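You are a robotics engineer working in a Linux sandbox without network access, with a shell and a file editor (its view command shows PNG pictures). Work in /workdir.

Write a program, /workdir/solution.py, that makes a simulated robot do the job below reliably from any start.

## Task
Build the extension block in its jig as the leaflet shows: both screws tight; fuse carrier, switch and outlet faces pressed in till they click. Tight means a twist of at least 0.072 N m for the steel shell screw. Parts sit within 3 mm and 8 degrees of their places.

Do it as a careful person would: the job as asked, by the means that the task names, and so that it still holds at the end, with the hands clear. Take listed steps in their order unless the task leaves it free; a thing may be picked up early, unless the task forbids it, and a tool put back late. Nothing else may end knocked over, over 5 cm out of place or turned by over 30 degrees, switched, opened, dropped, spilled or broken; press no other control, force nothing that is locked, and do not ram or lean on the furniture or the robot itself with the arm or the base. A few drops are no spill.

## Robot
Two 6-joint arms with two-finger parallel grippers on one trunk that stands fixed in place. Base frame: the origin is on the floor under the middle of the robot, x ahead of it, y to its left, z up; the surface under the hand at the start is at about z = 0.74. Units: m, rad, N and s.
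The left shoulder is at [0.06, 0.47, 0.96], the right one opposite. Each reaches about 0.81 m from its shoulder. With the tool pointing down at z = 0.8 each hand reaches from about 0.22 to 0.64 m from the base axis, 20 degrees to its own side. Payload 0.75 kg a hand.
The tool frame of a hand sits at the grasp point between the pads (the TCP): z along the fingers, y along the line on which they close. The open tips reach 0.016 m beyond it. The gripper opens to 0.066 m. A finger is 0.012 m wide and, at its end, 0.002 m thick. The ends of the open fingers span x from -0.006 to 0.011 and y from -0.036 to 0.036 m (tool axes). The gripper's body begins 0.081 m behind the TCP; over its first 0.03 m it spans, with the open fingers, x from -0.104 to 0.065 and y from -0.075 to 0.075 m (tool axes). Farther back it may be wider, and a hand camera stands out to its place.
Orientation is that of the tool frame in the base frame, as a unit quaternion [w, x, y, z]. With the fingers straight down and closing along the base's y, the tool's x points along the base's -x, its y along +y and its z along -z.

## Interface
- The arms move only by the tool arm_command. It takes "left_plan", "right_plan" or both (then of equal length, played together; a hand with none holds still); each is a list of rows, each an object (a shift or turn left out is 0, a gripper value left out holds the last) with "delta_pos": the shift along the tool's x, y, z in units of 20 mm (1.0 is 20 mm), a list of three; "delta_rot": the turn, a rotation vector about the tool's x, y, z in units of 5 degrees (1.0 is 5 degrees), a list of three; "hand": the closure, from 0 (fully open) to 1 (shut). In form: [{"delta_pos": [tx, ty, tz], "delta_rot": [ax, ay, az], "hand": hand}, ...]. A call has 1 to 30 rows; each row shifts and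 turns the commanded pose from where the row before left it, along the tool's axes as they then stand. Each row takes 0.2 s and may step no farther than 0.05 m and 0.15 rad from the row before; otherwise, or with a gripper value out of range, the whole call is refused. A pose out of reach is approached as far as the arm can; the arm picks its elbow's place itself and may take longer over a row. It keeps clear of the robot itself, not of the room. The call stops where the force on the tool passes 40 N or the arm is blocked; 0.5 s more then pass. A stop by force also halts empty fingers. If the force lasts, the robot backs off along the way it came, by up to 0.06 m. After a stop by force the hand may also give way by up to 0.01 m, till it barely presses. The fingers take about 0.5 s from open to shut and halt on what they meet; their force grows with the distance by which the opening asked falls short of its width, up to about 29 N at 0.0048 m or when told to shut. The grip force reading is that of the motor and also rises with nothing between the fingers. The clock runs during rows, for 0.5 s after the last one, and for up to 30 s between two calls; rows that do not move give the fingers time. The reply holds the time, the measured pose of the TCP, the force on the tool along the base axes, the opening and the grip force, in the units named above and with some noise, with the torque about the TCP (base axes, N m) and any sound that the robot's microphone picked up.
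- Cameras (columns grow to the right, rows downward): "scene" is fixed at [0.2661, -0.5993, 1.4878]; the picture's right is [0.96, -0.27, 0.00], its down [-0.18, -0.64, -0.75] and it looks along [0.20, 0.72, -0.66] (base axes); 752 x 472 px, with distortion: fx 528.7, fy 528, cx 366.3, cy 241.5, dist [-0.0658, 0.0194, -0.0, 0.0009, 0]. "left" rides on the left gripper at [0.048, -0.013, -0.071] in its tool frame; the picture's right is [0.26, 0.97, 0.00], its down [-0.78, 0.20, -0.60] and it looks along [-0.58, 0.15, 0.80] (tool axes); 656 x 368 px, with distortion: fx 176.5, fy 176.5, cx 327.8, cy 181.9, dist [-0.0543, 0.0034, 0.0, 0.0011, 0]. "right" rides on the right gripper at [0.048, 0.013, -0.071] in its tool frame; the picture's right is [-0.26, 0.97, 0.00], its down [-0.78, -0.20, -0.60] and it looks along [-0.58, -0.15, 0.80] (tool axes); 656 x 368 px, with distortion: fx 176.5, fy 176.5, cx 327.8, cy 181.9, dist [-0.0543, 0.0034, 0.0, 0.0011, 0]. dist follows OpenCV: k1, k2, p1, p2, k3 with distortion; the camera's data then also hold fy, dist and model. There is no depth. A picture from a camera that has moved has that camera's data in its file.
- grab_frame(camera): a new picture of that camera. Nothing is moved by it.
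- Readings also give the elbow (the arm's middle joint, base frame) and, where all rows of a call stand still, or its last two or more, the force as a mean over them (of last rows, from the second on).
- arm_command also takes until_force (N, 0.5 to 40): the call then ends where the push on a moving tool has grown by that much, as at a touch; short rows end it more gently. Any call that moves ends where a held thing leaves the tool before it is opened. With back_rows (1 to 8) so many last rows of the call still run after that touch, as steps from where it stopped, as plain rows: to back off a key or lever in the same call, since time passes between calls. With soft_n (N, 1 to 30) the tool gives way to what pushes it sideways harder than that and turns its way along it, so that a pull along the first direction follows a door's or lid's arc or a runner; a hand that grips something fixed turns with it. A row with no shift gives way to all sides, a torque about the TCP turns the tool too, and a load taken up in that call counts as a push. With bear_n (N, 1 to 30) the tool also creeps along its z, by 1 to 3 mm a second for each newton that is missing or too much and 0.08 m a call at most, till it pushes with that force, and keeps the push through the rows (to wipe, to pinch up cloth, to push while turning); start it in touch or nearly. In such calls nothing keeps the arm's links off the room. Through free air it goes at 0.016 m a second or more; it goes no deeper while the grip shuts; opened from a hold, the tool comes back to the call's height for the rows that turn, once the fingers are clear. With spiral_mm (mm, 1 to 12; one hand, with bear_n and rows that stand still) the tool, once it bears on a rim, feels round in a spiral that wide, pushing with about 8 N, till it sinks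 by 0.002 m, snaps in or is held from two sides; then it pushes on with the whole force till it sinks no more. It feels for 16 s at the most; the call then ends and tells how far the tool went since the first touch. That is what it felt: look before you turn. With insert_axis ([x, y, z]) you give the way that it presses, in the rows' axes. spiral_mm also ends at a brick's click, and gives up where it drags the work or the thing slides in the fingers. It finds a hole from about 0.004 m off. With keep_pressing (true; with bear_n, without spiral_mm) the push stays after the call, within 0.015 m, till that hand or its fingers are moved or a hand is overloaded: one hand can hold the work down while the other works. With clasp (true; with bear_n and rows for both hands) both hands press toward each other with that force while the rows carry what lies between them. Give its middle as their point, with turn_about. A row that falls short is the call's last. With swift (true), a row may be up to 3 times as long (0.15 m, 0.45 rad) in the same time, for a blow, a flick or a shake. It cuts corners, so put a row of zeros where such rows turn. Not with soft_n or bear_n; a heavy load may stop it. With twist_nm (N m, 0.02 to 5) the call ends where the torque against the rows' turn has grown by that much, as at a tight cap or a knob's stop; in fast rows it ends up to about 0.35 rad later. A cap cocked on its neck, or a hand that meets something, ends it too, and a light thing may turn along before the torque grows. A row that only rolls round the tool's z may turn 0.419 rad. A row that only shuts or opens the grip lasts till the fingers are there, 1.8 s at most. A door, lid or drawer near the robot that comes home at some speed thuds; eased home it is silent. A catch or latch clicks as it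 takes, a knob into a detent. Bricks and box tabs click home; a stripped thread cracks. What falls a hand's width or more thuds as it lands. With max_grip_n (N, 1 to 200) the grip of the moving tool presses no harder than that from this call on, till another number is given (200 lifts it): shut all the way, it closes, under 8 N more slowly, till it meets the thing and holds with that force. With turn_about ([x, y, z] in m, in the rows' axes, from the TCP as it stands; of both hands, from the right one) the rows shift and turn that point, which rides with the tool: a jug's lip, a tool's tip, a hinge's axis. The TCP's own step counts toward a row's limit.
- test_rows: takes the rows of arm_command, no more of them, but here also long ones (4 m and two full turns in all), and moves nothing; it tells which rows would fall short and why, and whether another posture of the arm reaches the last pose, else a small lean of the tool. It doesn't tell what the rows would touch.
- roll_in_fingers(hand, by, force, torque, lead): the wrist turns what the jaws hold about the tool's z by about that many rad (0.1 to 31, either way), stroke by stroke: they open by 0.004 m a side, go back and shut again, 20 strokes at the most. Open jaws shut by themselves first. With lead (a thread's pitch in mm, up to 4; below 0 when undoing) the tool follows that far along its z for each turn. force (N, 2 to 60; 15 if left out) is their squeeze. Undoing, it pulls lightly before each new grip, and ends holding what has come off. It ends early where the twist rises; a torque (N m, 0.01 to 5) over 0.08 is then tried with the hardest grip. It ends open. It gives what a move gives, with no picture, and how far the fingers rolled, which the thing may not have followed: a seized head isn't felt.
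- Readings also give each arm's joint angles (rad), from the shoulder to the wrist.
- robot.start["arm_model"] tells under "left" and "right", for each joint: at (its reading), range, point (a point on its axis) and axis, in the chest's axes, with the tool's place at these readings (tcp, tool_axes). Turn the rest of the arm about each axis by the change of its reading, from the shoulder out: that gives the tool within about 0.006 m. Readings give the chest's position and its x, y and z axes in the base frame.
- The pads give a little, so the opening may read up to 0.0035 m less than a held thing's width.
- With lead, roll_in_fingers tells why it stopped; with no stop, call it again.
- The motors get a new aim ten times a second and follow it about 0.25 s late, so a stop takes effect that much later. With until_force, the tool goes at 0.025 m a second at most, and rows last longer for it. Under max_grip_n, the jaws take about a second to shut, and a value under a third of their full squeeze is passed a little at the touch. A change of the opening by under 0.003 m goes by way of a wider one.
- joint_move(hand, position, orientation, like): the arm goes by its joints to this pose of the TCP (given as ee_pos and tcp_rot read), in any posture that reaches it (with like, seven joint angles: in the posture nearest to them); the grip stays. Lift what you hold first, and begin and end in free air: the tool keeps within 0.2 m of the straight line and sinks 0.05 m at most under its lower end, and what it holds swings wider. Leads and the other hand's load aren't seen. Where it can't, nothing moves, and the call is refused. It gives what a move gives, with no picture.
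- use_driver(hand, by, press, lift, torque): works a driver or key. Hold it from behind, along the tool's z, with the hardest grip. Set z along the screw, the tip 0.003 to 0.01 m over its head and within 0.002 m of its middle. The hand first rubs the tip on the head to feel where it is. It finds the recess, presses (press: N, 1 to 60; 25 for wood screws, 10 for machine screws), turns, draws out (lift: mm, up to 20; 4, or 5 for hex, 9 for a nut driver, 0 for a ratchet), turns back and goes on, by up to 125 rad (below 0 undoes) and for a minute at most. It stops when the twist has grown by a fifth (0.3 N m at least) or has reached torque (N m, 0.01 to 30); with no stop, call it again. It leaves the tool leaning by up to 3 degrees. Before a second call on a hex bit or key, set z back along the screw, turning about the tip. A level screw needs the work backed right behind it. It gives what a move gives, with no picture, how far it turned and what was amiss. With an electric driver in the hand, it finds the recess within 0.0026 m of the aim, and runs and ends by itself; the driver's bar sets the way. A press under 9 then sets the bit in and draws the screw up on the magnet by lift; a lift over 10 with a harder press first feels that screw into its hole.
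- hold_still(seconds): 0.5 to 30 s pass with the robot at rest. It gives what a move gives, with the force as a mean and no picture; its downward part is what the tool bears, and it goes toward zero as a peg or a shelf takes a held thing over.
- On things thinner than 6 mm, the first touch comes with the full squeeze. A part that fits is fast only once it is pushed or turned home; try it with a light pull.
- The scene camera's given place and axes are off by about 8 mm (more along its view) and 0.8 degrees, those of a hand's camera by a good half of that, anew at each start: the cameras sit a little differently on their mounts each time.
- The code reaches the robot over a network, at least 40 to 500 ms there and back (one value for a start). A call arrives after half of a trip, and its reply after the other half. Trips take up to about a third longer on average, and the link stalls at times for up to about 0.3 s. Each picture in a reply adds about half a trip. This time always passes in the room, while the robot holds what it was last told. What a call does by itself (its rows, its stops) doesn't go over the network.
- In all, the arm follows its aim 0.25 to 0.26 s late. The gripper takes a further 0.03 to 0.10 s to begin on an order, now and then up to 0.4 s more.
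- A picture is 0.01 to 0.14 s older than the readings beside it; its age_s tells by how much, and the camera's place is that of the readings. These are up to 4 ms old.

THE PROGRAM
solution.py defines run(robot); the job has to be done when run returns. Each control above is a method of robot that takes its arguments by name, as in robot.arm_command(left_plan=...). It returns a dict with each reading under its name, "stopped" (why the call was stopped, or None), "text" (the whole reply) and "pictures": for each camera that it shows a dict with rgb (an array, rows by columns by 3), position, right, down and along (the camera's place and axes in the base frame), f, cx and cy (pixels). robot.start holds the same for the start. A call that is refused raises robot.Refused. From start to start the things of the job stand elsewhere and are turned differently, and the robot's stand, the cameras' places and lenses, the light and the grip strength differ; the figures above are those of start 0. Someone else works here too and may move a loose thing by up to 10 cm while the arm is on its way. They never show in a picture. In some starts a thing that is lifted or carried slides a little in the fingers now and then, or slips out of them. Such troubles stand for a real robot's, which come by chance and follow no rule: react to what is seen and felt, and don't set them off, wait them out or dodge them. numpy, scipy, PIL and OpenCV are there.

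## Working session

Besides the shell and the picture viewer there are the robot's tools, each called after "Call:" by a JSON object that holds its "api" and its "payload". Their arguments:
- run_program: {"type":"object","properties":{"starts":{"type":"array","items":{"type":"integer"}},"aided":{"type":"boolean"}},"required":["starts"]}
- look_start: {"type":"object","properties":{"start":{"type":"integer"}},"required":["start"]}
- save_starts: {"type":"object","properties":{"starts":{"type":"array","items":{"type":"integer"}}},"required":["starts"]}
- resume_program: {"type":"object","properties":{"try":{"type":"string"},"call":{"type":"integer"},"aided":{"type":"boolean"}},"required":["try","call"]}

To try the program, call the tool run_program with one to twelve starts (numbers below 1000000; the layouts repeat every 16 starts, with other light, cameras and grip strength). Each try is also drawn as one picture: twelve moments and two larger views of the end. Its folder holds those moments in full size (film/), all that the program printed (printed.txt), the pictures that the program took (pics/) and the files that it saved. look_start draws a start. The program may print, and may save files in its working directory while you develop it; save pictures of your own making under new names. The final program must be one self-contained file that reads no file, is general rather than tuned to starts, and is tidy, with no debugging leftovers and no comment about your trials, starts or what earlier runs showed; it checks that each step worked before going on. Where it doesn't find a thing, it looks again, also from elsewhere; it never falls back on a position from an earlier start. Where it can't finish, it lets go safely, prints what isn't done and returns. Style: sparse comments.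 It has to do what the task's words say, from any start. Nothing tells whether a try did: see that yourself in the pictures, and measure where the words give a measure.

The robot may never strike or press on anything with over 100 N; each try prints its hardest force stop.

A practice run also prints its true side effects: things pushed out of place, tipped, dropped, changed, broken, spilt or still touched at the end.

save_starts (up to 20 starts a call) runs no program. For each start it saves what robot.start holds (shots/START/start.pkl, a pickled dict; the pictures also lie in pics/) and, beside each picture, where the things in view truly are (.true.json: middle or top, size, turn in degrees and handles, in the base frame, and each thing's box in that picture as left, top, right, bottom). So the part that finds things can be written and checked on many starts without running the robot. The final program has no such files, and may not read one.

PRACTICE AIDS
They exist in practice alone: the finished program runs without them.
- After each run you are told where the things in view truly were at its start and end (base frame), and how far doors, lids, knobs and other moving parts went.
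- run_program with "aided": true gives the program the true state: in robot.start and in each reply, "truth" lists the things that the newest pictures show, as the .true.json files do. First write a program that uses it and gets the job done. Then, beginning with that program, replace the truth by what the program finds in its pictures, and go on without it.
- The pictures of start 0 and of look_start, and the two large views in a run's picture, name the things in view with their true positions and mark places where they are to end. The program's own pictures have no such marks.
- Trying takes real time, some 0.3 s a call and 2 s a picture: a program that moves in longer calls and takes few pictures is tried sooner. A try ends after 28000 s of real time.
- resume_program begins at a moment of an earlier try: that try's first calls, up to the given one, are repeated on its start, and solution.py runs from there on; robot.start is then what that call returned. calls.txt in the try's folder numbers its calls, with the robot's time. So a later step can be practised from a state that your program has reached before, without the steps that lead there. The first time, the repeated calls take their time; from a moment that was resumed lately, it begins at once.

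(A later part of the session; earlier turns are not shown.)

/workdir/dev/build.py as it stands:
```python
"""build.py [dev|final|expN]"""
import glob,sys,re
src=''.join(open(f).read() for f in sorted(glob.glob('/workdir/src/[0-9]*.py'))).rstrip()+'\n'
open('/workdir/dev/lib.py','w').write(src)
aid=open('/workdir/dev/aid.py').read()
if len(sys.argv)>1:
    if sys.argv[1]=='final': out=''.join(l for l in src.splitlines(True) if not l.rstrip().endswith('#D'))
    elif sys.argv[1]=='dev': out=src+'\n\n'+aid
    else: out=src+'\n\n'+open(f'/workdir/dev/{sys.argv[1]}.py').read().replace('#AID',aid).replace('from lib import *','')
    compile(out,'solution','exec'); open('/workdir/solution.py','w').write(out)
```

```bash
cd /workdir/dev; cat dry.py | head -70; time python3 g4.py 0 3 5 10 12
```

```text
import os; os.environ['OMP_NUM_THREADS']='1'
import sys; sys.path.insert(0,'/workdir'); sys.path.insert(0,'/workdir/dev')
import traceback, solution, pickle, json, numpy as np
from solution import *
from scipy.spatial.transform import Rotation as Ro
NM={'grey cord sleeve':SLEEVE,'upper block shell':UPPER,'brass contact strip':STRIP,'blue fuse carrier':FUSE,'black mains switch':SWITCH,'steel shell screw':SCREW,'pink outlet face':FACE}
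def truth(n):
    import glob
    from rec import calls
    T=[t for c in('scene','left','right') for t in json.load(open(f'/workdir/shots/{n}/pics/000_{c}.true.json'))['things']]
    f=f'/workdir/dev/data/truth{n}.json'
    if os.path.exists(f): T=json.load(open(f))
    return list({(t['name'],tuple(t['centre'])):t for t in T}.values())
def frame_local(name):
    f=sys._getframe(1)
    while f and name not in f.f_locals: f=f.f_back
    return f and f.f_locals[name]
class Fake:
    Refused=KeyError
    def __init__(s,n):
        s.start=pickle.load(open(f'/workdir/shots/{n}/start.pkl','rb')); s.t=0; s.n=0; s.p=0; s.start['truth']=truth(n)
        s.T={h:quaternion_pose(s.start[h+'_ee_pos'],s.start[h+'_tcp_rot']) for h in SHOULDER}; s.w={h:.066 for h in SHOULDER}
        s.M={h:inv(s.T[h])@camera_pose(s.start['pictures'][h]) for h in SHOULDER}; s.S=None
    def reply(s,text='',raw=None):
        r=dict(s.start,pictures={},stopped=None,time=s.t,text='chest axes'+text); s.n+=1
        for h,T in s.T.items():
            if s.S and h!=raw: a=s.S.arms[h]; T=forward(h,inverse(h,T)-a.friction(a.goal)-a.lag)
            r[h+'_ee_pos']=T[:3,3].tolist(); r[h+'_tcp_rot']=np.roll(Ro.from_matrix(T[:3,:3]).as_quat(),1).tolist(); r[h+'_gripper_width']=s.w[h]
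        return r
    def arm_command(s,**k):
        for h in SHOULDER:
            for r in k.get(h+'_plan',[]):
                assert norm(r['delta_pos'])*.02<=.05 and norm(r['delta_rot'])*5*DEG<=.15
                s.T[h]=s.T[h]@pose(rot(np.array(r['delta_rot'])*5*DEG),np.array(r['delta_pos'])*.02); s.t+=.2
                if 'hand' in r: s.w[h]=.066*(1-r['hand'])
                if r.get('hand')==1 and sys._getframe(1).f_code.co_name: s.w[h]=getattr(frame_local('plan'),'width',0)-.001
        s.t+=.5; r=s.reply('\nheard: snap' if frame_local('force') is not None and any(f.name=='press' for f in traceback.extract_stack()) else '')
        if 'twist_nm' in k and frame_local('stroke')>3: r['stopped']='twist'
        return r
    def grab_frame(s,camera):
        r=s.reply(); s.p+=1; p=dict(s.start['pictures'][camera])
        if camera!='scene': C=quaternion_pose(r[camera+'_ee_pos'],r[camera+'_tcp_rot'])@s.M[camera]; p.update(position=C[:3,3].tolist(),right=C[:3,0].tolist(),down=C[:3,1].tolist(),along=C[:3,2].tolist())
        r['pictures']={camera:p}; return r
    def joint_move(s,hand,position,orientation,like=None): s.T[hand]=quaternion_pose(position,orientation); return s.reply(raw=hand)
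    def hold_still(s,seconds): return s.reply()
    def roll_in_fingers(s,**k): return s.reply('\nthe twist at the wrist rose')
def fake_scan(S):
    f.S=S; T=f.start['truth']; t=([t for t in T if t['name']=='extension block work board']+[dict(centre=[.505,.045],yaw=-90)])[0]
    S.jig=S.home=at(t['centre'][0]*1e3,t['centre'][1]*1e3,752,t['yaw']*DEG)@at(0,45)
    l=[t for t in T if t['name']=='extension block leaflet'][0]; S.leaflet=inv(S.jig)@at(l['centre'][0]*1e3,l['centre'][1]*1e3,746,l['yaw']*DEG)@at(0,-96.5); S.leaflet_doubt=0
    for a in S.arms.values():
        a.view(); S.go(a,inverse(a.side,PARKED[a.side]))
        for _ in S.tour_half(a): S.views.append(a.look())
POSES=pickle.load(open('/workdir/dev/data/poses.pkl','rb'))
def fake_detect(S,kind,views,others,count,*a):
    return [Record(T=S.jig@T,worth=1.3,flat=True,score=.7,colour=.5) for n,T in POSES[int(sys.argv[1])] if n==kind.name]
def fake_identify(S,kind,views,spot,loose=False):
    p=min([p for p in S.parts if p.kind is kind],key=lambda p:norm(p.centre-spot)); return Record(T=p.T,worth=1.3,flat=True,score=.7,colour=.5)
real_fit=solution.fit
def fake_fit(shapes,T,*a,**k): r=real_fit(shapes,T,*a,**k); r.T=T; r.score=.75; return r
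def fake_feel(s,most):
    if sys._getframe(1).f_code.co_name=='straddle': s.move(shifted(s.T,-.004*Z))
    return True
if __name__=='__main__':
    Survey.scan=fake_scan; Finder.detect=fake_detect; Finder.identify=fake_identify; solution.fit=fake_fit; solution.find_mat=lambda v:Record(T=f.S.jig,score=.7); solution.agreement=lambda *a:(.7,.5); Arm.holds=lambda *a:True; Arm.feel_down=fake_feel; Turning.head_is_down=lambda s:True
    solution.edge_match=lambda shape,T,views,shifts,*a:-norm(shifts)
    if hasattr(solution,'Lab') and hasattr(solution.Lab,'tz'): solution.Lab.tz=lambda s,arm:(0,0)
    if hasattr(solution,'dry_patch'): solution.dry_patch()
    os.makedirs(f"/tmp/dry{sys.argv[1]}",exist_ok=True); os.chdir(f"/tmp/dry{sys.argv[1]}"); solution.Rec=lambda r:r; solution.picture=lambda *a:0; solution.checkpoint=lambda S,t:note("CHECKPOINT",t); f=Fake(int(sys.argv[1]))
    if hasattr(solution,"resumed"):
0 switch [287, 35, -2] inf blocks 140 [(-0.8, 'r', 0.3, 13, 'driver', 'body', inf), (-1.2, 'r', 0.0, 4, 'driver', 'body', inf), (-1.4, 'r', 0.3, 13, 'driver', 'body', inf)]
3 cord sleeve [137, 75, 10] inf rides 12 [(14.1, 'r', 0.5, 30, 'board', 'fing', inf), (13.5, 'r', 2.2, 38, 'board', 'fing', inf), (13.4, 'r', 1.6, 38, 'board', 'fing', inf)]
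3 switch [289, 67, -3] inf blocks 20 [(-11.5, 'r', 1.3, 31, 'driver', 'body', inf), (-12.2, 'r', 1.6, 31, 'driver', 'body', inf), (-12.3, 'r', 1.3, 31, 'driver', 'body', inf)]
3 screw [246, -70, 10] 6.0 rides 276 [(1.9, 'r', 1.2, 45, 'neighbour', 'body', 4.4), (1.8, 'r', 0.6, 23, 'driver', 'body', 4.4), (1.7, 'r', 0.9, 30, 'driver', 'body', inf)]
5 outlet face [-268, 166, -6] inf stays 18 [(-11.4, 'l', 1.7, 52, 'leaflet', 'body', inf), (-11.6, 'l', 1.2, 45, 'leaflet', 'body', inf), (-13.0, 'l', 1.7, 52, 'leaflet', 'fing', inf)]
10 fuse carrier [239, 114, 3] inf stays 40 [(10.7, 'r', 1.0, 30, 'driver', 'body', inf), (8.8, 'r', 0.9, 30, 'driver', 'body', inf), (7.3, 'r', 0.9, 30, 'driver', 'body', inf)]
12 cord sleeve [144, 71, 10] 4.2 rides 40 [(15.5, 'r', 0.5, 30, 'board', 'fing', inf), (15.4, 'r', 0.6, 30, 'board', 'fing', inf), (14.8, 'r', 0.8, 38, 'board', 'fing', inf)]
12 switch [286, -9, -3] 8.1 blocks 168 [(9.3, 'r', 0.5, 21, 'board', 'fing', inf), (8.0, 'r', 0.5, 21, 'board', 'fing', inf), (5.6, 'r', 0.4, 21, 'bench', 'fing', inf)]
12 screw [270, 54, -2] inf blocks 130 [(4.2, 'r', 2.3, 52, 'board', 'fing', inf), (4.1, 'r', 2.3, 60, 'board', 'fing', inf), (3.1, 'r', 2.3, 60, 'board', 'fing', inf)]
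real	0m10.369s
user	0m10.204s
sys	0m0.156s
```

```bash
cd /workdir; cat src/55_finding.py
```

```text
# ---------------------------------------------------------------- finding the parts

# Red over green, blue over green and brightness, as logarithms relative to the mat: their means and spreads.
COLOURS = {
    'mat': ((0, 0, 0), (.045, .035, .45)),
    'bench': ((.26, -.02, .35), (.035, .027, .25)),
    'shade': ((.28, -.04, -.45), (.04, .035, .35)),
    'wood': ((.42, -.27, .1), (.08, .07, .4)),
    'white': ((.23, .02, .72), (.035, .027, .17)),
    'grey': ((.21, .07, -.2), (.04, .035, .33)),
    'slate': ((.23, .06, -.65), (.035, .03, .17)),
    'black': ((.17, .03, -1.1), (.09, .08, .3)),
    'red': ((1.2, -.05, -.5), (.3, .1, .5)),
    'blue': ((-.25, .45, -.1), (.17, .1, .5)),
    'pink': ((.44, .06, .45), (.06, .04, .35)),
    'brass': ((.33, -.65, -.6), (.1, .17, .5)),
}


def tints(view):
    logs = cv2.GaussianBlur(np.log(view.rgb + np.float32(8)), (0, 0), .6)
    raw = cv2.transform(logs, np.array([[1, -1, 0], [0, -1, 1], [1 / 3] * 3]))
    few = raw[::3, ::3][view.range[::3, ::3] > 0]
    if view.arm.mat_colour is None:
        view.arm.mat_colour = np.median(few[(few[:, 0] < -.07) & (few[:, 1] < .05)], 0)
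    mat = few[(np.abs(few - view.arm.mat_colour) < (.06, .06, .6)).all(1)]
    return raw - (np.median(mat, 0) if len(mat) > 300 else view.arm.mat_colour)


def speckle(tint):
    """How much each pixel's surroundings are colourless and vary in every direction, as a screw's do."""
    gy, gx = np.gradient(tint[..., 2])
    a, b, c = (cv2.GaussianBlur(product, (0, 0), 1.5) for product in (gx * gx, gx * gy, gy * gy))
    least = np.maximum((a + c) / 2 - np.hypot((a - c) / 2, b), 0)
    return least / (least + .03 ** 2) / (1 + ((tint[..., 0] - .22) / .1) ** 4 + ((tint[..., 1] - .03) / .08) ** 4)


def chance(view, colours):
    """A picture of how likely each pixel has one of the colours, from 0 to 255."""
    if 'mat' not in view.cache:
        tint = tints(view)
        odds = {name: 1 / (1 + cv2.transform((tint - np.float32(mean)) ** 2, np.array([spread]) ** -2.) / 6) ** 4
                for name, (mean, spread) in COLOURS.items()}
        total = sum(odds.values()) + 1e-5
        view.cache.update({name: (255 * part / total).astype(np.uint8) for name, part in odds.items()})
        view.cache['redness'] = np.clip(150 * (tint[..., 0] + .5), 0, 255).astype(np.uint8)
    if colours == ['steel'] and 'steel' not in view.cache:
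        view.cache['steel'] = (255 * speckle(tints(view))).astype(np.uint8)
    return sum(view.cache[name] for name in colours)


def masked(view, solids, behind=False):
    """The view with the given convex solids blanked out, or only what lies behind them."""
    view = copy.copy(view)
    view.range = view.range.copy()
    for points in solids:
        offset = points - view.T[:3, 3]
        if (offset @ view.T[:3, 2] > .33 * norm(offset)).any():
            hull, cover = cv2.convexHull(view.project(points).round().astype(np.int32)), np.zeros(view.range.shape, np.uint8)
            cv2.polylines(cv2.fillConvexPoly(cover, hull, 1), [hull], True, 1, 3)
            np.minimum(view.range, np.int16(behind * norm(offset.mean(0)[:2]) / MM), view.range, where=cover > 0)
    return view


def presence(kind, views, points):
    """How well the views agree that each point (an array of rows and columns) has the kind's colour."""
    total, weight = 0, 2.5
    for view in views:
        uv = view.project(points)
        near = view.sees(points, uv) * .32 / norm(points - view.T[:3, 3]) ** 2
        total = total + near * sample(chance(view, kind.colours), uv, cv2.INTER_LINEAR) / 255
        weight = weight + near
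    return total / weight


def peaks(kind, image, cell):
    """Where a map of the kind's colour looks like the kind seen from above."""
    if kind is not UPPER:
        return cv2.GaussianBlur(image, (0, 0), .15 * kind.size / cell)
    best = 0
    for yaw in np.arange(0, 360, 6) * DEG:
        kernel = np.zeros((65, 65))
        for points, sign in (kind.inner, 1), (kind.outer, -1):
            index = (points @ rot(Z * yaw).T / cell).round().astype(int) + 32
            np.add.at(kernel, (index[:, 1], index[:, 0]), sign / len(points))
        best = np.maximum(best, cv2.filter2D(cv2.GaussianBlur(image, (0, 0), .8), -1, kernel))
    return best


def agreement(kind, T, views):
    """How much more of the kind's colour lies within its outline than around it; likewise the redness of its patches."""
    sums = np.zeros((4, 2))
    for view in views:
        ray = unit(apply(T, kind.middle) - view.T[:3, 3])
        u = unit(np.cross(ray, T[:3, np.argmax(kind.high - kind.low)] + 1e-3))
        axes = np.array([u, np.cross(ray, u)])
        flat = (kind.outer @ T[:3, :3].T) @ axes.T
        grid = np.stack(np.meshgrid(*np.linspace(flat.min(0), flat.max(0), 36).T), -1).reshape(-1, 2)
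        points = apply(T, kind.middle) + grid @ axes
        points = points[view.sees(points)]
        if len(points) < 30:
            continue
        origin = apply(inv(T), view.T[:3, 3])
        rays = unit(apply(inv(T), points) - origin)
        depth = kind.shape.cast(origin, rays)[0]
        uv, weight = view.project(points)[None], norm(origin) ** -2
        groups = [(depth < 9, depth == 9, kind.colours)]
        if kind.patches:
            hits = (origin + rays * depth[:, None]) / MM
            on = np.any([((hits > patch.min(0)) & (hits < patch.max(0))).all(1) for patch in kind.patches], 0)
            groups.append((on, ~on & (depth < 9), ['redness']))
        for k, (inside, outside, colours) in enumerate(groups):
            values = sample(chance(view, colours), uv, cv2.INTER_LINEAR)[0] / 255
            sums[2 * k:2 * k + 2] += [[weight * values[where].sum(), weight * where.sum()] for where in (inside, outside)]
    means = sums[:, 0] / (sums[:, 1] + 1e-9)
    return means[0] - means[1], np.clip((means[2] - means[3]) / kind.contrast, -.3, 1)


def best_of(fits):
    return max(fits, key=lambda found: found.worth, default=None)


def flat_poses(kind):
    if kind is SCREW:
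        return [np.eye(3), rot(Y * 81.5 * DEG), rot(Y * np.pi)]
    sides = [rot(X * np.pi / 2), rot(Y * np.pi / 2)] + [rot(-X * np.pi / 2), rot(-Y * np.pi / 2)] * (kind is SLEEVE)
    return [np.eye(3), rot(X * np.pi)] + sides[:{FACE: 0, UPPER: 0, STRIP: 1}.get(kind, 4)]


class Finder(Survey):
    def __init__(self, robot):
        super().__init__(robot)
        self.parts = []

    def resting(self, kind, R, spots):
        """The heights of a part's middle at which it touches the board or the bench."""
        rims = np.vstack([fill(*zip(solid.min(0), solid.max(0)), 14 if kind.size < .1 else 30) for solid in
                          kind.shape.solids]) * MM if kind is not SCREW else kind.shape.corners
        points = (rims - kind.middle) @ np.swapaxes(R, -1, -2) + (spots * [1, 1, 0])[..., None, :]
        ground = self.jig[2, 3] - BOARD_THICKNESS * MM * (inside_board(apply(inv(self.jig), points)) < .0025)
        return (ground - points[..., 2]).max(-1)

    def guesses(self, kind, views, spot, loose):
        """Poses near the spot that fill the space of the kind's colour, found by random climbing."""
        cell = np.clip(kind.size / 50, .0015, .004)
        reach = .62 * kind.size + .014
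        low = np.r_[spot[:2] - reach, self.jig[2, 3] - .013]
        shape = (np.array([2 * reach, 2 * reach, .08 if loose else .058]) / cell).astype(int)
        cells = low + cell * np.moveaxis(np.indices(shape), 0, -1)
        volume = presence(kind, views, cells.reshape(shape[0], -1, 3)).reshape(shape)
        probes = np.vstack([kind.inner, kind.outer])
        weights = np.r_[np.full(len(kind.inner), 1 / len(kind.inner)), np.full(len(kind.outer), -1 / len(kind.outer))]

        def rate(R, p):
            rest = self.resting(kind, R, p)
            p[..., 2] = np.maximum(p[..., 2], rest) if loose else rest
            index = np.clip((probes @ np.swapaxes(R, -1, -2) + (p - low)[..., None, :]) / cell + .5, 0, shape - 1)
            return volume[tuple(np.moveaxis(index.astype(int), -1, 0))] @ weights

        def turns(vectors):
            return Rotation.from_rotvec(vectors.reshape(-1, 3)).as_matrix().reshape(*vectors.shape, 3)

        flats = flat_poses(kind)
        tips = flats + [np.eye(3)] * 2 + flats[1:] * loose
        sector = np.tile(np.arange(4), len(tips))
        tilting = np.repeat(np.arange(len(tips)) >= len(flats), 4)
        lean = np.c_[tilting, tilting, 0 * tilting][:, None] * min(.45, .025 / kind.size)
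        size = (len(sector), 70, 3)
        R = (turns(RANDOM.normal(size=size) * lean)
             @ turns(Z * (sector[:, None, None] + RANDOM.random(size)[..., :1]) * np.pi / 2) @ np.repeat(tips, 4, 0)[:, None])
        p = spot + RANDOM.normal(size=size) * (.003 + .06 * kind.size)
        for scale in np.geomspace(1, .1, 10):
            score = rate(R, p)
            pick = np.arange(len(R)), score.argmax(1)
            R, p, score = R[pick], p[pick], score[pick]
            noise = RANDOM.normal(size=(2, len(R), 24, 3)) * scale * (np.arange(24) > 0)[:, None]
            found = sorted(zip(score, tilting, R, p), key=lambda entry: .03 * entry[1] - entry[0])
            R = turns(noise[0] * (lean * .5 + Z * min(.35, .03 / kind.size))) @ R[:, None]
            p = p[:, None] + noise[1] * (.003 + .03 * kind.size)
        poses = []
        for score, tilted, R, p in found:
            T = pose(R, p - R @ kind.middle)
            if score > max(.7 * found[0][0], .05) and not any(
                    norm(gap(T, other @ twin)[3:]) < .25 and flat != tilted for other, flat in poses for twin in kind.twins):
                poses.append((T, not tilted))
        return poses[:8]

    def weigh(self, kind, T, flat, views, spread=None):
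        """Fits a guess to the edges and rates it."""
        spread = spread or ((3, 3, .6, .3, .3, 8) if flat else (3, 3, 2, 8, 8, 8))
        found = fit([kind.shape], T, views, spread, (3, 2, 1.5), pivot=kind.middle)
        found.colour, patch = agreement(kind, found.T, views)
        found.flat = flat
        found.worth = (found.score + .7 * found.colour + .3 * patch + .02 * np.round(found.T[2, 2])
                       + (.15 if kind is SCREW else .1) * flat)
        return found

    def flat_guesses(self, kind, views, spot):
        """For each way of lying flat near the spot, the poses whose edges match best."""
        for tip in flat_poses(kind):
            options = []
            for yaw in np.arange(0, 360 / (len(kind.twins) if abs(tip[2, 2]) > .9 else 1), min(15, .6 / kind.size)) * DEG:
                R, middles = rot(Z * yaw) @ tip, spot + lattice((9, 9, 0), 1.5)
                middles[:, 2] = self.resting(kind, R, middles)
                T = pose(R, spot - R @ kind.middle)
                match = edge_match(kind.shape, T, views, middles - spot, 1.2)
                options.append((match.max(), shifted(T, middles[match.argmax()] - spot)))
            options.sort(key=lambda option: -option[0])
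            yield from [T for _, T in options[:3]]

    def leaning_guesses(self, kind, T):
        centre = apply(T, kind.middle)
        for angle, way in itertools.product((15, 32), np.arange(0, 360, 45) * DEG):
            R = rot(level(way) * angle * DEG) @ T[:3, :3]
            yield pose(R, np.r_[centre[:2], max(centre[2], self.resting(kind, R, centre))] - R @ kind.middle)

    def identify(self, kind, views, spot, loose=False):
        """The best pose for a part of the kind near the spot, or None."""
        points = spot + lattice([kind.size * .4 / MM] * 2 + [0], kind.size * .4 / MM)
        sights = [view.sees(points).mean() ** 2 / norm(view.T[:3, 3] - spot) for view in views]
        views = [views[k] for k in np.argsort(sights)[::-1] if sights[k] > .1][:7]
        if len(views) < 2:
            return None
        fits = [self.weigh(kind, T, flat, views[:4]) for T, flat in self.guesses(kind, views, spot, loose)]
        best = best_of(fits)
        if best and .35 < best.worth < 1.25 and kind is not UPPER:
            centre = apply(best.T, kind.middle)
            best = best_of([best] + [self.weigh(kind, T, True, views[:4]) for T in self.flat_guesses(kind, views[:3], centre)])
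            propped = loose or abs(inside_board(apply(inv(self.jig), centre))) < kind.size / 2
            for _ in range(2):
                if propped and best.worth < 1.12 and kind is not SCREW:
                    best = best_of([best] + [self.weigh(kind, T, False, views[:4]) for T in self.leaning_guesses(kind, best.T)])
        return best

    def screened(self, kind, views, others, spot=None):
        """The views without what could be taken for the kind, unless it lies under the spot."""
        solids = [solid for part in others for solid in part.solids() if part.kind is kind or kind in (SLEEVE, SCREW)]
        if kind in (UPPER, SLEEVE, SCREW):
            solids += [apply(self.jig, solid * MM) for solid in (slab(220, 56, 6, 0, 18), box(-100, 0, 10, 10, 0, 27),
                                                                 box(79, 0, 10, 10, 0, 27))]
        solids += [apply(self.jig, LABEL * MM)] * (kind is SCREW)
        if spot is not None:
            solids = [solid for solid in solids if not ((solid.min(0) < spot) & (spot < solid.max(0)))[:2].all()]
        tall = [apply(frame, solid * MM) for frame, x, y in ((self.jig, 237, -107), (self.home, 334, 24))
                for solid in (box(x, y, 30, 30, 0, 58), box(x, y, 32, 32, 108, 208))]
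        views = [masked(masked(view, solids), tall, True) for view in views]
        for view in views:
            view.board = inv(self.jig)
        return views

    def detect(self, kind, views, others, count, loose=False, margin=-12):
        """The likeliest parts of a kind in the views, the best first."""
        cell = 2 if kind is SCREW else 4
        xs, ys = (np.arange(low - margin, high + margin, cell) for low, high in AREA)
        ground = apply(self.home, np.stack([*np.meshgrid(xs, ys), np.zeros((len(ys), len(xs)))], -1) * MM)
        ground[..., 2] -= BOARD_THICKNESS * MM * (inside_board(apply(inv(self.jig), ground)) < 0)
        views, found = self.screened(kind, views, others), []
        heights = {SCREW: (.004, .017), UPPER: (.011, .022)}.get(kind, (.012,)) + (.025, .034) * loose
        layers = [peaks(kind, presence(kind, views, ground + Z * h), cell * MM) for h in heights]
        score, layer = np.max(layers, 0), np.argmax(layers, 0)
        walls = Obstacles([b for b in self.furniture() if b.name in ('leaflet', 'neighbour')] + [p.block() for p in others])
        for _ in range(count + 10):
            peak = np.unravel_index(score.argmax(), score.shape)
            spot = ground[peak] + Z * heights[layer[peak]]
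            if score[peak] < .05 or sum(f.worth > kind.sure for f in found) >= count or len(found) > count + 3:
                break
            score[norm(ground - ground[peak]) < .008 + .25 * kind.size] = 0
            best = self.identify(kind, views, spot, loose) if walls.distances(spot[None]).min() > -.002 else None
            if best:
                found.append(best)
            if best and best.worth > kind.sure - .25:
                views = [masked(view, Part(kind, best.T).solids()) for view in views]
                score[norm((ground - apply(best.T, kind.middle))[..., :2]) < .5 * kind.size] = 0
        return sorted(found, key=lambda f: -f.worth)

    def shell(self):
        return CLOSED if any(part.kind is UPPER and part.seat is not None for part in self.parts) else LOWER

    def look(self, arm, exact=False, again=False):
        """A close picture, in which the board, or the shell alone, tells where the hand truly is."""
        view = arm.look()
        if arm.part:
            arm.part.T = view.tool @ inv(arm.part.grip)
        clear = [masked(view, [solid for part in self.parts if part.kind is not UPPER or part.seat is None
                               for solid in part.solids()])]
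        shell, pivot, T = self.shell(), apply(inv(self.jig), apply(view.tool, .02 * Z)), self.jig
        exact = exact and len(shell.edges(T, clear[0]).points) > 150
        if not (exact and again):
            T = fit([MAT_SHAPE], T, clear, (2, 2, 1.2, .25, .25, .25), (8, 5), pivot=pivot).T
            found = fit([MAT_SHAPE, shell], T, clear, (1.5, 1.5, 1, .2, .2, .2), (4, 3, 2), pivot=pivot)
            T = found.T
        if exact:
            shifts = lattice((2, 2, 1) if again else (6, 6, 2), 1)
            T = shifted(T, shifts[(edge_match(shell, T, clear, shifts, 1., 200) - (norm(shifts) / .04) ** 2).argmax()])
            found = fit([shell], T, clear, (2, 2, 2, .6, .6, .6), (3, 2, 1.5, 1.5, 1.2), pivot=pivot)
            T = found.T
        arm.correct(wrap(inverse(arm.side, self.jig @ inv(T) @ view.tool) - view.read_q))
        before = view.tool  #D
        arm.locate(view)
        note('   look', found.score, int(found.count), (gap(before, view.tool) * 1e3).round(1))  #D
        picture(view, [(MAT_SHAPE, self.jig), (shell, self.jig)], 'look')  #D
        return view

    def others(self, part):
        return [other for other in self.parts if other is not part]

    def inspect(self, spot, reach, distances):
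        """Pictures of a spot's surroundings from three sides."""
        arm = self.nearest_arm(spot)
        points = np.r_[spot[:2], self.jig[2, 3] + .008] + lattice((reach, reach, 0), reach / 2)
        return [self.look(arm) for _ in self.tour(arm, points, 3, distances, .03)]

    def examine(self, part, spot, loose):
        """Identifies the part from close by; a doubtful fit gets more pictures."""
        kind, views = part.kind, []
        spot = np.r_[spot[:2], min(spot[2], self.jig[2, 3] + .025)]
        for _ in range(2):
            views += self.inspect(spot, 400 * kind.size + 8, (.12 + .3 * kind.size, .17 + .3 * kind.size))
            found = self.identify(kind, self.screened(kind, views, self.others(part), spot), spot, loose)
            note('  find', kind.name, found and (found.worth, found.score, found.colour), found and DEV.robot.err(kind, found.T))  #D
            [picture(view, [(kind.shape, found.T)], 'find') for view in views[-3:] if found]  #D
            if not found:
                break
            spot = apply(found.T, kind.middle)
            found.worth -= .1 * sum(norm(spot - miss) < .006 for miss in part.misses[:-1])
            if not kind.sure - .35 < found.worth < kind.sure - .05:
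                break
        return found, views

    def find(self, part, views=(), spots=None):
        """Looks for a part until close pictures confirm it: where it was, then around there, then everywhere."""
        kind, views, loose = part.kind, list(views), not views
        spots, tried, fits = [part.centre] if spots is None else spots, [], []
        for scope in 'near', 'wide', None:
            for spot in spots:
                found, close = self.examine(part, spot, loose)
                if found and found.worth > kind.sure - .13:
                    return part.place(found.T)
                views, tried, fits = views + close, tried + [spot], fits + [found] * bool(found)
            if scope == 'near':
                views += self.inspect(part.centre, 120, (.17, .28))
            elif scope == 'wide':
                views = [self.look(arm) for arm in self.arms.values() for _ in self.tour_half(arm)]
            spots = [apply(found.T, kind.middle) for found in self.detect(kind, views, self.others(part), 1, loose, 0)
                     if found.worth > kind.sure - .45] if scope else []
            spots = [spot for spot in spots if all(norm(spot - old) > .008 for old in tried)][:2 + (scope == 'wide')]
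        if not fits or best_of(fits).worth < kind.sure - .35:
            raise Trouble(f'the {kind.name} was not found')
        part.place(best_of(fits).T)

    def take_stock(self):
        doubts = []
        for kind in FACE, FUSE, SWITCH, STRIP, UPPER, SLEEVE, SCREW:
            count = len(kind.seats)
            found = self.detect(kind, self.views, self.parts, count)
            spare = [apply(f.T, kind.middle) for f in found[count:count + 2]]
            for k in range(count):
                part = Part(kind, found[k].T if k < len(found) else self.jig @ at(*FREE_MIDDLE))
                self.parts.append(part)
                note('stock', kind.name, k < len(found) and (round(found[k].worth, 2), found[k].flat), DEV.robot.err(kind, part.T))  #D
                if k >= len(found) or found[k].worth < kind.sure or part.T[2, 2] < .99:
                    doubts.append((part, [part.centre] + spare))
        for view in self.views:
            view.cache.clear()
        for part, spots in doubts:
            with contextlib.suppress(Trouble):
                self.find(part, self.views, spots)
        self.views = []

    def review(self, parts):
        """Looks whether the loose parts still lie where they did, and finds those that don't."""
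        loose, views = [part for part in parts if part.seat is None], []
        for arm in self.arms.values():
            points = np.array([part.centre for part in loose if self.nearest_arm(part.centre) is arm])
            if len(points):
                views += [self.look(arm) for _ in self.tour(arm, points, min(1 + len(points) // 2, 3), (.18, .3), .04)]
        for part in loose:
            seen = agreement(part.kind, part.T, self.screened(part.kind, views, self.others(part), part.centre))[0]
            note('review', part.kind.name, seen, DEV.robot.err(part.kind, part.T))  #D
            if seen < .12:
                with contextlib.suppress(Trouble):
                    self.find(part)
```

```bash
cd /workdir/dev; python3 build.py dev; cp -r ../src ../src_019; ls ../runs | tail -3; df -h /workdir | tail -1
```

```text
016_start5
017_start5
018_start5
/dev/vda        252G  4.7G   77G   6% /
```

Call:
{"api": "run_program", "payload": {"starts": [14,7,13,9], "aided": true}}

```text
start 14: the program ran to its end; ended at 1320 s after 592 calls; force stops 0; side effects: none; picture: runs/019_start14/film.png
truly, at the start (base frame, m): grey cord sleeve middle [0.34, -0.108, 0.75], turned -97.0 degrees; upper block shell middle [0.443, 0.045, 0.759], turned -90.0 degrees; brass contact strip middle [0.59, 0.25, 0.761], turned -90.0 degrees; brass contact strip middle [0.55, 0.25, 0.761], turned -90.0 degrees; blue fuse carrier middle [0.42, -0.107, 0.767], turned -49.0 degrees; black mains switch middle [0.349, -0.051, 0.756], turned 60.0 degrees; steel shell screw middle [0.496, -0.01, 0.762], turned 12.0 degrees; steel shell screw middle [0.523, -0.197, 0.762], turned -38.0 degrees; pink outlet face middle [0.454, 0.198, 0.758], turned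 102.0 degrees; pink outlet face middle [0.621, 0.061, 0.758], turned 55.0 degrees; pink outlet face middle [0.334, 0.027, 0.746], turned 96.0 degrees; cross screwdriver middle [0.444, -0.192, 0.858], turned 92.0 degrees; extension block work board middle [0.505, 0.045, 0.775], turned -90.0 degrees; lower block shell middle [0.55, 0.045, 0.765], turned -90.0 degrees; cross screwdriver middle [0.574, -0.289, 0.858], turned 92.0 degrees; white socket module middle [0.45, -0.32, 0.765], turned -90.0 degrees
truly, at the end (base frame, m): grey cord sleeve middle [0.585, -0.117, 0.762], turned 153.0 degrees; upper block shell middle [0.444, 0.047, 0.759], turned -90.0 degrees; brass contact strip middle [0.619, 0.166, 0.754], turned 90.0 degrees; brass contact strip middle [0.484, 0.079, 0.754], turned -89.0 degrees; blue fuse carrier middle [0.418, -0.104, 0.767], turned -42.0 degrees; black mains switch middle [0.516, 0.237, 0.768], turned 93.0 degrees; steel shell screw middle [0.496, -0.009, 0.762], turned 12.0 degrees; steel shell screw middle [0.516, -0.196, 0.762], turned -40.0 degrees; pink outlet face middle [0.462, 0.199, 0.758], turned 101.0 degrees; pink outlet face middle [0.636, 0.061, 0.755], turned 58.0 degrees; pink outlet face middle [0.459, 0.257, 0.758], turned -91.0 degrees; black panda ear middle [0.424, 0.485, 0.763], turned -90.0 degrees; brass frame screw middle [0.42, -0.517, 0.764], turned -90.0 degrees; black panda ear middle [0.424, 0.545, 0.763], turned -90.0 degrees; brass frame screw middle [0.42, -0.553, 0.764], turned -90.0 degrees; grey dimmer module middle [0.45, -0.43, 0.77], turned -90.0 degrees
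Stopped: the contact strip could not be put in. Not done: fit contact strip, fit contact strip, fit switch, fit fuse carrier, fit cord sleeve, fit upper shell, fit screw, fit screw, tighten screw, tighten screw, fit outlet face, fit outlet face, fit outlet face

start 7: the program ran to its end; ended at 1284 s after 670 calls; force stops 0; side effects: none; picture: runs/019_start7/film.png
truly, at the start (base frame, m): grey cord sleeve middle [0.616, -0.078, 0.762], turned -133.0 degrees; upper block shell middle [0.396, -0.011, 0.759], turned -124.0 degrees; brass contact strip middle [0.59, 0.2, 0.761], turned -90.0 degrees; brass contact strip middle [0.55, 0.2, 0.761], turned -90.0 degrees; blue fuse carrier middle [0.484, -0.251, 0.767], turned -168.0 degrees; black mains switch middle [0.413, -0.149, 0.768], turned -116.0 degrees; steel shell screw middle [0.354, -0.221, 0.75], turned 153.0 degrees; steel shell screw middle [0.474, -0.167, 0.762], turned -99.0 degrees; pink outlet face middle [0.469, 0.232, 0.758], turned 57.0 degrees; pink outlet face middle [0.636, 0.272, 0.752], turned -74.0 degrees; pink outlet face middle [0.618, 0.089, 0.758], turned -119.0 degrees; cross screwdriver middle [0.444, -0.242, 0.858], turned 92.0 degrees; cross screwdriver middle [0.574, -0.339, 0.858], turned 92.0 degrees; white socket module middle [0.45, -0.37, 0.765], turned -90.0 degrees; panda eye middle [0.478, 0.355, 0.761], turned -90.0 degrees; cream switch module middle [0.45, -0.425, 0.768], turned -90.0 degrees
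truly, at the end (base frame, m): grey cord sleeve middle [0.616, -0.077, 0.762], turned -134.0 degrees; upper block shell middle [0.433, -0.002, 0.759], turned -90.0 degrees; brass contact strip middle [0.48, 0.13, 0.754], turned 90.0 degrees; brass contact strip middle [0.482, 0.01, 0.754], turned -91.0 degrees; blue fuse carrier middle [0.487, -0.248, 0.767], turned -169.0 degrees; black mains switch middle [0.416, -0.139, 0.768], turned -115.0 degrees; steel shell screw middle [0.491, -0.092, 0.762], turned -132.0 degrees; steel shell screw middle [0.471, -0.165, 0.762], turned -100.0 degrees; pink outlet face middle [0.479, 0.233, 0.758], turned 56.0 degrees; pink outlet face middle [0.71, 0.265, 0.746], turned -72.0 degrees; pink outlet face middle [0.621, 0.088, 0.758], turned -120.0 degrees; black panda ear middle [0.424, 0.495, 0.763], turned -90.0 degrees; black panda ear middle [0.424, 0.435, 0.763], turned -90.0 degrees; cross screwdriver middle [0.446, -0.24, 0.858], turned 153.0 degrees; brass frame screw middle [0.42, -0.567, 0.764], turned -90.0 degrees; grey dimmer module middle [0.45, -0.48, 0.77], turned -90.0 degrees
Stopped: the contact strip could not be put in. Not done: fit contact strip, fit contact strip, fit switch, fit fuse carrier, fit cord sleeve, fit upper shell, fit screw, fit screw, tighten screw, tighten screw, fit outlet face, fit outlet face, fit outlet face

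start 13: the program ran to its end; ended at 2100 s after 985 calls; force stops 0; side effects: none; picture: runs/019_start13/film.png
truly, at the start (base frame, m): grey cord sleeve middle [0.507, -0.177, 0.762], turned 93.0 degrees; upper block shell middle [0.443, 0.045, 0.759], turned -90.0 degrees; brass contact strip middle [0.59, 0.25, 0.761], turned -90.0 degrees; brass contact strip middle [0.55, 0.25, 0.761], turned -90.0 degrees; blue fuse carrier middle [0.363, -0.185, 0.746], turned 94.0 degrees; black mains switch middle [0.589, -0.215, 0.768], turned -109.0 degrees; steel shell screw middle [0.343, -0.077, 0.75], turned 87.0 degrees; pink outlet face middle [0.614, 0.103, 0.758], turned 11.0 degrees; pink outlet face middle [0.365, 0.128, 0.752], turned 96.0 degrees; pink outlet face middle [0.293, 0.236, 0.746], turned 0.0 degrees; cross screwdriver middle [0.444, -0.192, 0.858], turned 92.0 degrees; cross screwdriver middle [0.574, -0.289, 0.858], turned 92.0 degrees; white socket module middle [0.45, -0.32, 0.765], turned -90.0 degrees; cream switch module middle [0.45, -0.375, 0.768], turned -90.0 degrees; extension block work board middle [0.505, 0.045, 0.775], turned -90.0 degrees; lower block shell middle [0.55, 0.045, 0.765], turned -90.0 degrees
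truly, at the end (base frame, m): grey cord sleeve middle [0.562, -0.164, 0.762], turned 83.0 degrees; upper block shell middle [0.448, 0.046, 0.759], turned -90.0 degrees; brass contact strip middle [0.546, 0.092, 0.762], turned 91.0 degrees; brass contact strip middle [0.56, 0.082, 0.764], turned 90.0 degrees; blue fuse carrier middle [0.498, -0.087, 0.767], turned -30.0 degrees; black mains switch middle [0.6, -0.212, 0.768], turned -109.0 degrees; steel shell screw middle [0.447, 0.258, 0.762], turned -17.0 degrees; pink outlet face middle [0.62, 0.102, 0.758], turned 11.0 degrees; pink outlet face middle [0.514, 0.209, 0.758], turned 89.0 degrees; pink outlet face middle [0.453, 0.194, 0.758], turned -90.0 degrees; brass frame screw middle [0.42, -0.517, 0.764], turned -90.0 degrees; black panda ear middle [0.424, 0.485, 0.763], turned -90.0 degrees; brass frame screw middle [0.42, -0.553, 0.764], turned -90.0 degrees; black panda ear middle [0.424, 0.545, 0.763], turned -90.0 degrees; grey dimmer module middle [0.45, -0.43, 0.77], turned -90.0 degrees; cream switch module middle [0.45, -0.375, 0.768], turned -90.0 degrees
Stopped: the contact strip could not be put in. Not done: fit contact strip, fit switch, fit fuse carrier, fit cord sleeve, fit upper shell, fit screw, fit screw, tighten screw, tighten screw, fit outlet face, fit outlet face, fit outlet face

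start 9: the program ran to its end; ended at 1724 s after 826 calls; force stops 0; side effects: none; picture: runs/019_start9/film.png
truly, at the start (base frame, m): grey cord sleeve middle [0.615, -0.184, 0.762], turned -44.0 degrees; upper block shell middle [0.443, 0.045, 0.759], turned -90.0 degrees; brass contact strip middle [0.59, 0.25, 0.761], turned -90.0 degrees; brass contact strip middle [0.55, 0.25, 0.761], turned -90.0 degrees; blue fuse carrier middle [0.408, -0.087, 0.767], turned 81.0 degrees; black mains switch middle [0.361, 0.033, 0.756], turned -1.0 degrees; steel shell screw middle [0.59, -0.135, 0.762], turned 170.0 degrees; steel shell screw middle [0.575, -0.228, 0.743], turned 103.0 degrees; pink outlet face middle [0.468, 0.292, 0.758], turned 35.0 degrees; pink outlet face middle [0.328, 0.161, 0.746], turned -34.0 degrees; pink outlet face middle [0.31, 0.052, 0.746], turned 170.0 degrees; cross screwdriver middle [0.444, -0.192, 0.858], turned 92.0 degrees; cross screwdriver middle [0.574, -0.289, 0.858], turned 92.0 degrees; extension block work board middle [0.505, 0.045, 0.775], turned -90.0 degrees; white socket module middle [0.45, -0.32, 0.765], turned -90.0 degrees; lower block shell middle [0.55, 0.045, 0.765], turned -90.0 degrees
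truly, at the end (base frame, m): upper block shell middle [0.55, 0.046, 0.775], turned -90.0 degrees; brass contact strip middle [0.558, 0.085, 0.764], turned -90.0 degrees; brass contact strip middle [0.54, 0.084, 0.764], turned 90.0 degrees; blue fuse carrier middle [0.549, 0.018, 0.77], turned 89.0 degrees; black mains switch middle [0.549, -0.01, 0.771], turned 91.0 degrees; steel shell screw middle [0.55, 0.146, 0.781], turned -93.0 degrees; steel shell screw middle [0.576, -0.229, 0.743], turned 105.0 degrees; pink outlet face middle [0.486, 0.292, 0.758], turned 33.0 degrees; pink outlet face middle [0.457, 0.195, 0.758], turned 89.0 degrees; pink outlet face middle [0.516, 0.209, 0.758], turned 89.0 degrees; brass frame screw middle [0.42, -0.517, 0.764], turned -90.0 degrees; black panda ear middle [0.424, 0.485, 0.763], turned -90.0 degrees; brass frame screw middle [0.42, -0.553, 0.764], turned -90.0 degrees; black panda ear middle [0.424, 0.545, 0.763], turned -90.0 degrees; grey dimmer module middle [0.45, -0.43, 0.77], turned -90.0 degrees; cream switch module middle [0.45, -0.375, 0.768], turned -90.0 degrees
Stopped: the screw could not be put in. Not done: fit screw, tighten screw, tighten screw, fit outlet face, fit outlet face, fit outlet face
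```

```bash
cd /workdir/runs; for d in 019*; do echo == $d; wc -l $d/log.txt; grep -E "CHECKPOINT|TROUBLE|SEATED|DONE|\] IN " $d/log.txt | cut -c1-170; done
```

```text
== 019_start13
664 019_start13/log.txt
[158 468s c142] CHECKPOINT stock
[357 894s c192] CHECKPOINT near
[373 928s c195] CHECKPOINT carried
[414 992s c197] IN contact strip [-1.0, -0.3, -6.3, -0.0] true z -6 c [-1, -1, -6] t 1
[419 999s c197] SEATED contact strip true [-38.  11.  12.] yaw 180 tilt 0 z [3, 22] False
[420 999s c197] DONE contact strip true [-38.  11.  12.] yaw 180 tilt 0 z [3, 22] 0.95 0.47 0.51 [ 0.9  0.1  0.   0.6 -1.5 -6.1]
[420 999s c197] CHECKPOINT contact strip
[435 1032s c199] CHECKPOINT carried
[490 1125s c201] TROUBLE the contact strip does not go in
[519 1181s c204] CHECKPOINT carried
[567 1264s c207] TROUBLE the contact strip does not go in
[585 1295s c208] TROUBLE the contact strip is not where it was
[629 1411s c225] CHECKPOINT carried
[676 1491s c228] TROUBLE the contact strip does not go in
[695 1521s c229] TROUBLE the contact strip is not where it was
[717 1566s c239] CHECKPOINT carried
[868 1862s c243] TROUBLE the contact strip does not go in
[907 1932s c256] TROUBLE no way to grip the contact strip
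[907 1932s c256] TROUBLE no way to grip the contact strip
== 019_start14
427 019_start14/log.txt
[34 92s c47] CHECKPOINT stock
[180 421s c62] CHECKPOINT near
[195 455s c64] CHECKPOINT carried
[314 697s c67] TROUBLE the contact strip does not go in
[343 753s c70] CHECKPOINT carried
[432 932s c73] TROUBLE the contact strip does not go in
[452 965s c75] TROUBLE the contact strip is not where it was
[496 1094s c106] TROUBLE the contact strip is not where it was
[503 1111s c111] TROUBLE no way to grip the contact strip
[503 1111s c112] TROUBLE no way to grip the contact strip
[517 1150s c116] TROUBLE no way to grip the contact strip
[517 1150s c116] TROUBLE no way to grip the contact strip
== 019_start7
456 019_start7/log.txt
[55 174s c75] CHECKPOINT stock
[180 400s c89] CHECKPOINT near
[195 432s c91] CHECKPOINT carried
[255 529s c93] TROUBLE the contact strip does not go in
[284 578s c96] CHECKPOINT carried
[335 662s c98] TROUBLE the contact strip does not go in
[365 715s c101] CHECKPOINT carried
[413 783s c103] TROUBLE the contact strip does not go in
[469 906s c119] CHECKPOINT carried
[541 1037s c122] TROUBLE the contact strip does not go in
[555 1063s c124] TROUBLE no way to grip the contact strip
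[559 1066s c124] TROUBLE the contact strip is not where it was
[580 1115s c134] TROUBLE no way to grip the contact strip
[580 1115s c134] TROUBLE no way to grip the contact strip
== 019_start9
504 019_start9/log.txt
[138 410s c119] CHECKPOINT stock
[227 590s c126] TROUBLE the screw is not held as it should be
[396 958s c167] CHECKPOINT near
[411 992s c169] CHECKPOINT carried
[472 1093s c172] TROUBLE the contact strip does not go in
[503 1150s c174] CHECKPOINT carried
[516 1168s c175] IN contact strip [-1.2, 0.4, -6.3, 0.1] true z -6 c [-1, -1, -7] t 0
[521 1176s c175] SEATED contact strip true [-37.   8.  12.] yaw 0 tilt 7 z [3, 22] False
[522 1176s c176] DONE contact strip true [-37.   8.  12.] yaw 0 tilt 7 z [3, 22] 0.93 0.59 0.32 [ 0.7  0.   0.6  2.5 -0.   3.2]
[522 1176s c176] CHECKPOINT contact strip
[539 1216s c177] CHECKPOINT carried
[555 1241s c178] IN contact strip [-2.4, 0.8, -6.1, -0.7] true z -6 c [-1, 0, -6] t 1
[560 1248s c178] SEATED contact strip true [-38.  -9.  12.] yaw 180 tilt 0 z [3, 22] False
[561 1248s c178] DONE contact strip true [-38.  -9.  12.] yaw 180 tilt 0 z [3, 22] 1.24 0.66 0.65 [ 0.4  0.9  0.8  0.3 -0.   3.3]
[561 1248s c178] CHECKPOINT contact strip
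[581 1291s c180] CHECKPOINT carried
[591 1306s c181] IN switch [1.3, 0.3, -5.8, 0.0] true z -6 c [0, 1, -5] t 2
[595 1312s c181] SEATED switch true [56. -0. 19.] yaw 181 tilt 0 z [3, 35] True
[595 1312s c181] CHECKPOINT switch
[604 1328s c182] TROUBLE the planned grip does not suit the fuse carrier
[619 1355s c183] CHECKPOINT carried
[630 1372s c184] IN fuse carrier [0.9, -0.2, -4.5, -0.1] true z -4 c [0, 0, -4] t 1
[634 1378s c184] SEATED fuse carrier true [28.  0. 18.] yaw 180 tilt 0 z [3, 33] True
[634 1378s c184] CHECKPOINT fuse carrier
[653 1409s c186] CHECKPOINT carried
[664 1427s c186] IN cord sleeve [0.0, 0.1, -4.7, -0.1] true z -4 c [0, 0, -4] t 1
[669 1434s c186] SEATED cord sleeve true [105.  -0.  13.] yaw -1 tilt 0 z [3, 23] False
[670 1434s c187] DONE cord sleeve true [105.  -0.  13.] yaw -1 tilt 0 z [3, 23] 0.93 0.41 0.56 [ 0.1 -0.1  0.4 -0.7  1.   2.8]
[670 1434s c187] CHECKPOINT cord sleeve
[689 1463s c189] CHECKPOINT carried
[701 1479s c189] IN upper shell [-1.5, -1.4, -5.5, 0.2] true z -5 c [-1, 0, -5] t 0
[706 1487s c189] SEATED upper shell true [-1. -1. 23.] yaw 0 tilt 0 z [16, 30] False
[707 1487s c190] DONE upper shell true [-1. -1. 23.] yaw 0 tilt 0 z [16, 30] 1.26 0.79 0.5 [-0.   0.  -0.  -0.7  1.2 -0.2]
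[707 1487s c190] CHECKPOINT upper shell
[722 1516s c191] CHECKPOINT carried
[732 1533s c192] IN screw [-1.1, 0.1, -10.0, -0.0] true z -10 c [0, 0, -10] t 6
[737 1540s c192] SEATED screw true [-100.   -0.   29.] yaw -2 tilt 0 z [19, 39] False
[738 1540s c192] DONE screw true [-100.   -0.   29.] yaw -2 tilt 0 z [19, 39] 0.79 0.32 0.43 [ 0.4 -1.  -0.8  0.7  0.3  0. ]
[738 1540s c192] CHECKPOINT screw
[738 1540s c193] TROUBLE no way to grip the screw
[738 1540s c193] TROUBLE no way to grip the screw
[738 1540s c193] TROUBLE no way to grip the screw
[751 1577s c197] TROUBLE no way to grip the screw
[751 1577s c197] TROUBLE no way to grip the screw
[751 1577s c197] TROUBLE no way to grip the screw
[757 1587s c199] TROUBLE no way to grip the screw
[757 1587s c199] TROUBLE no way to grip the screw
```

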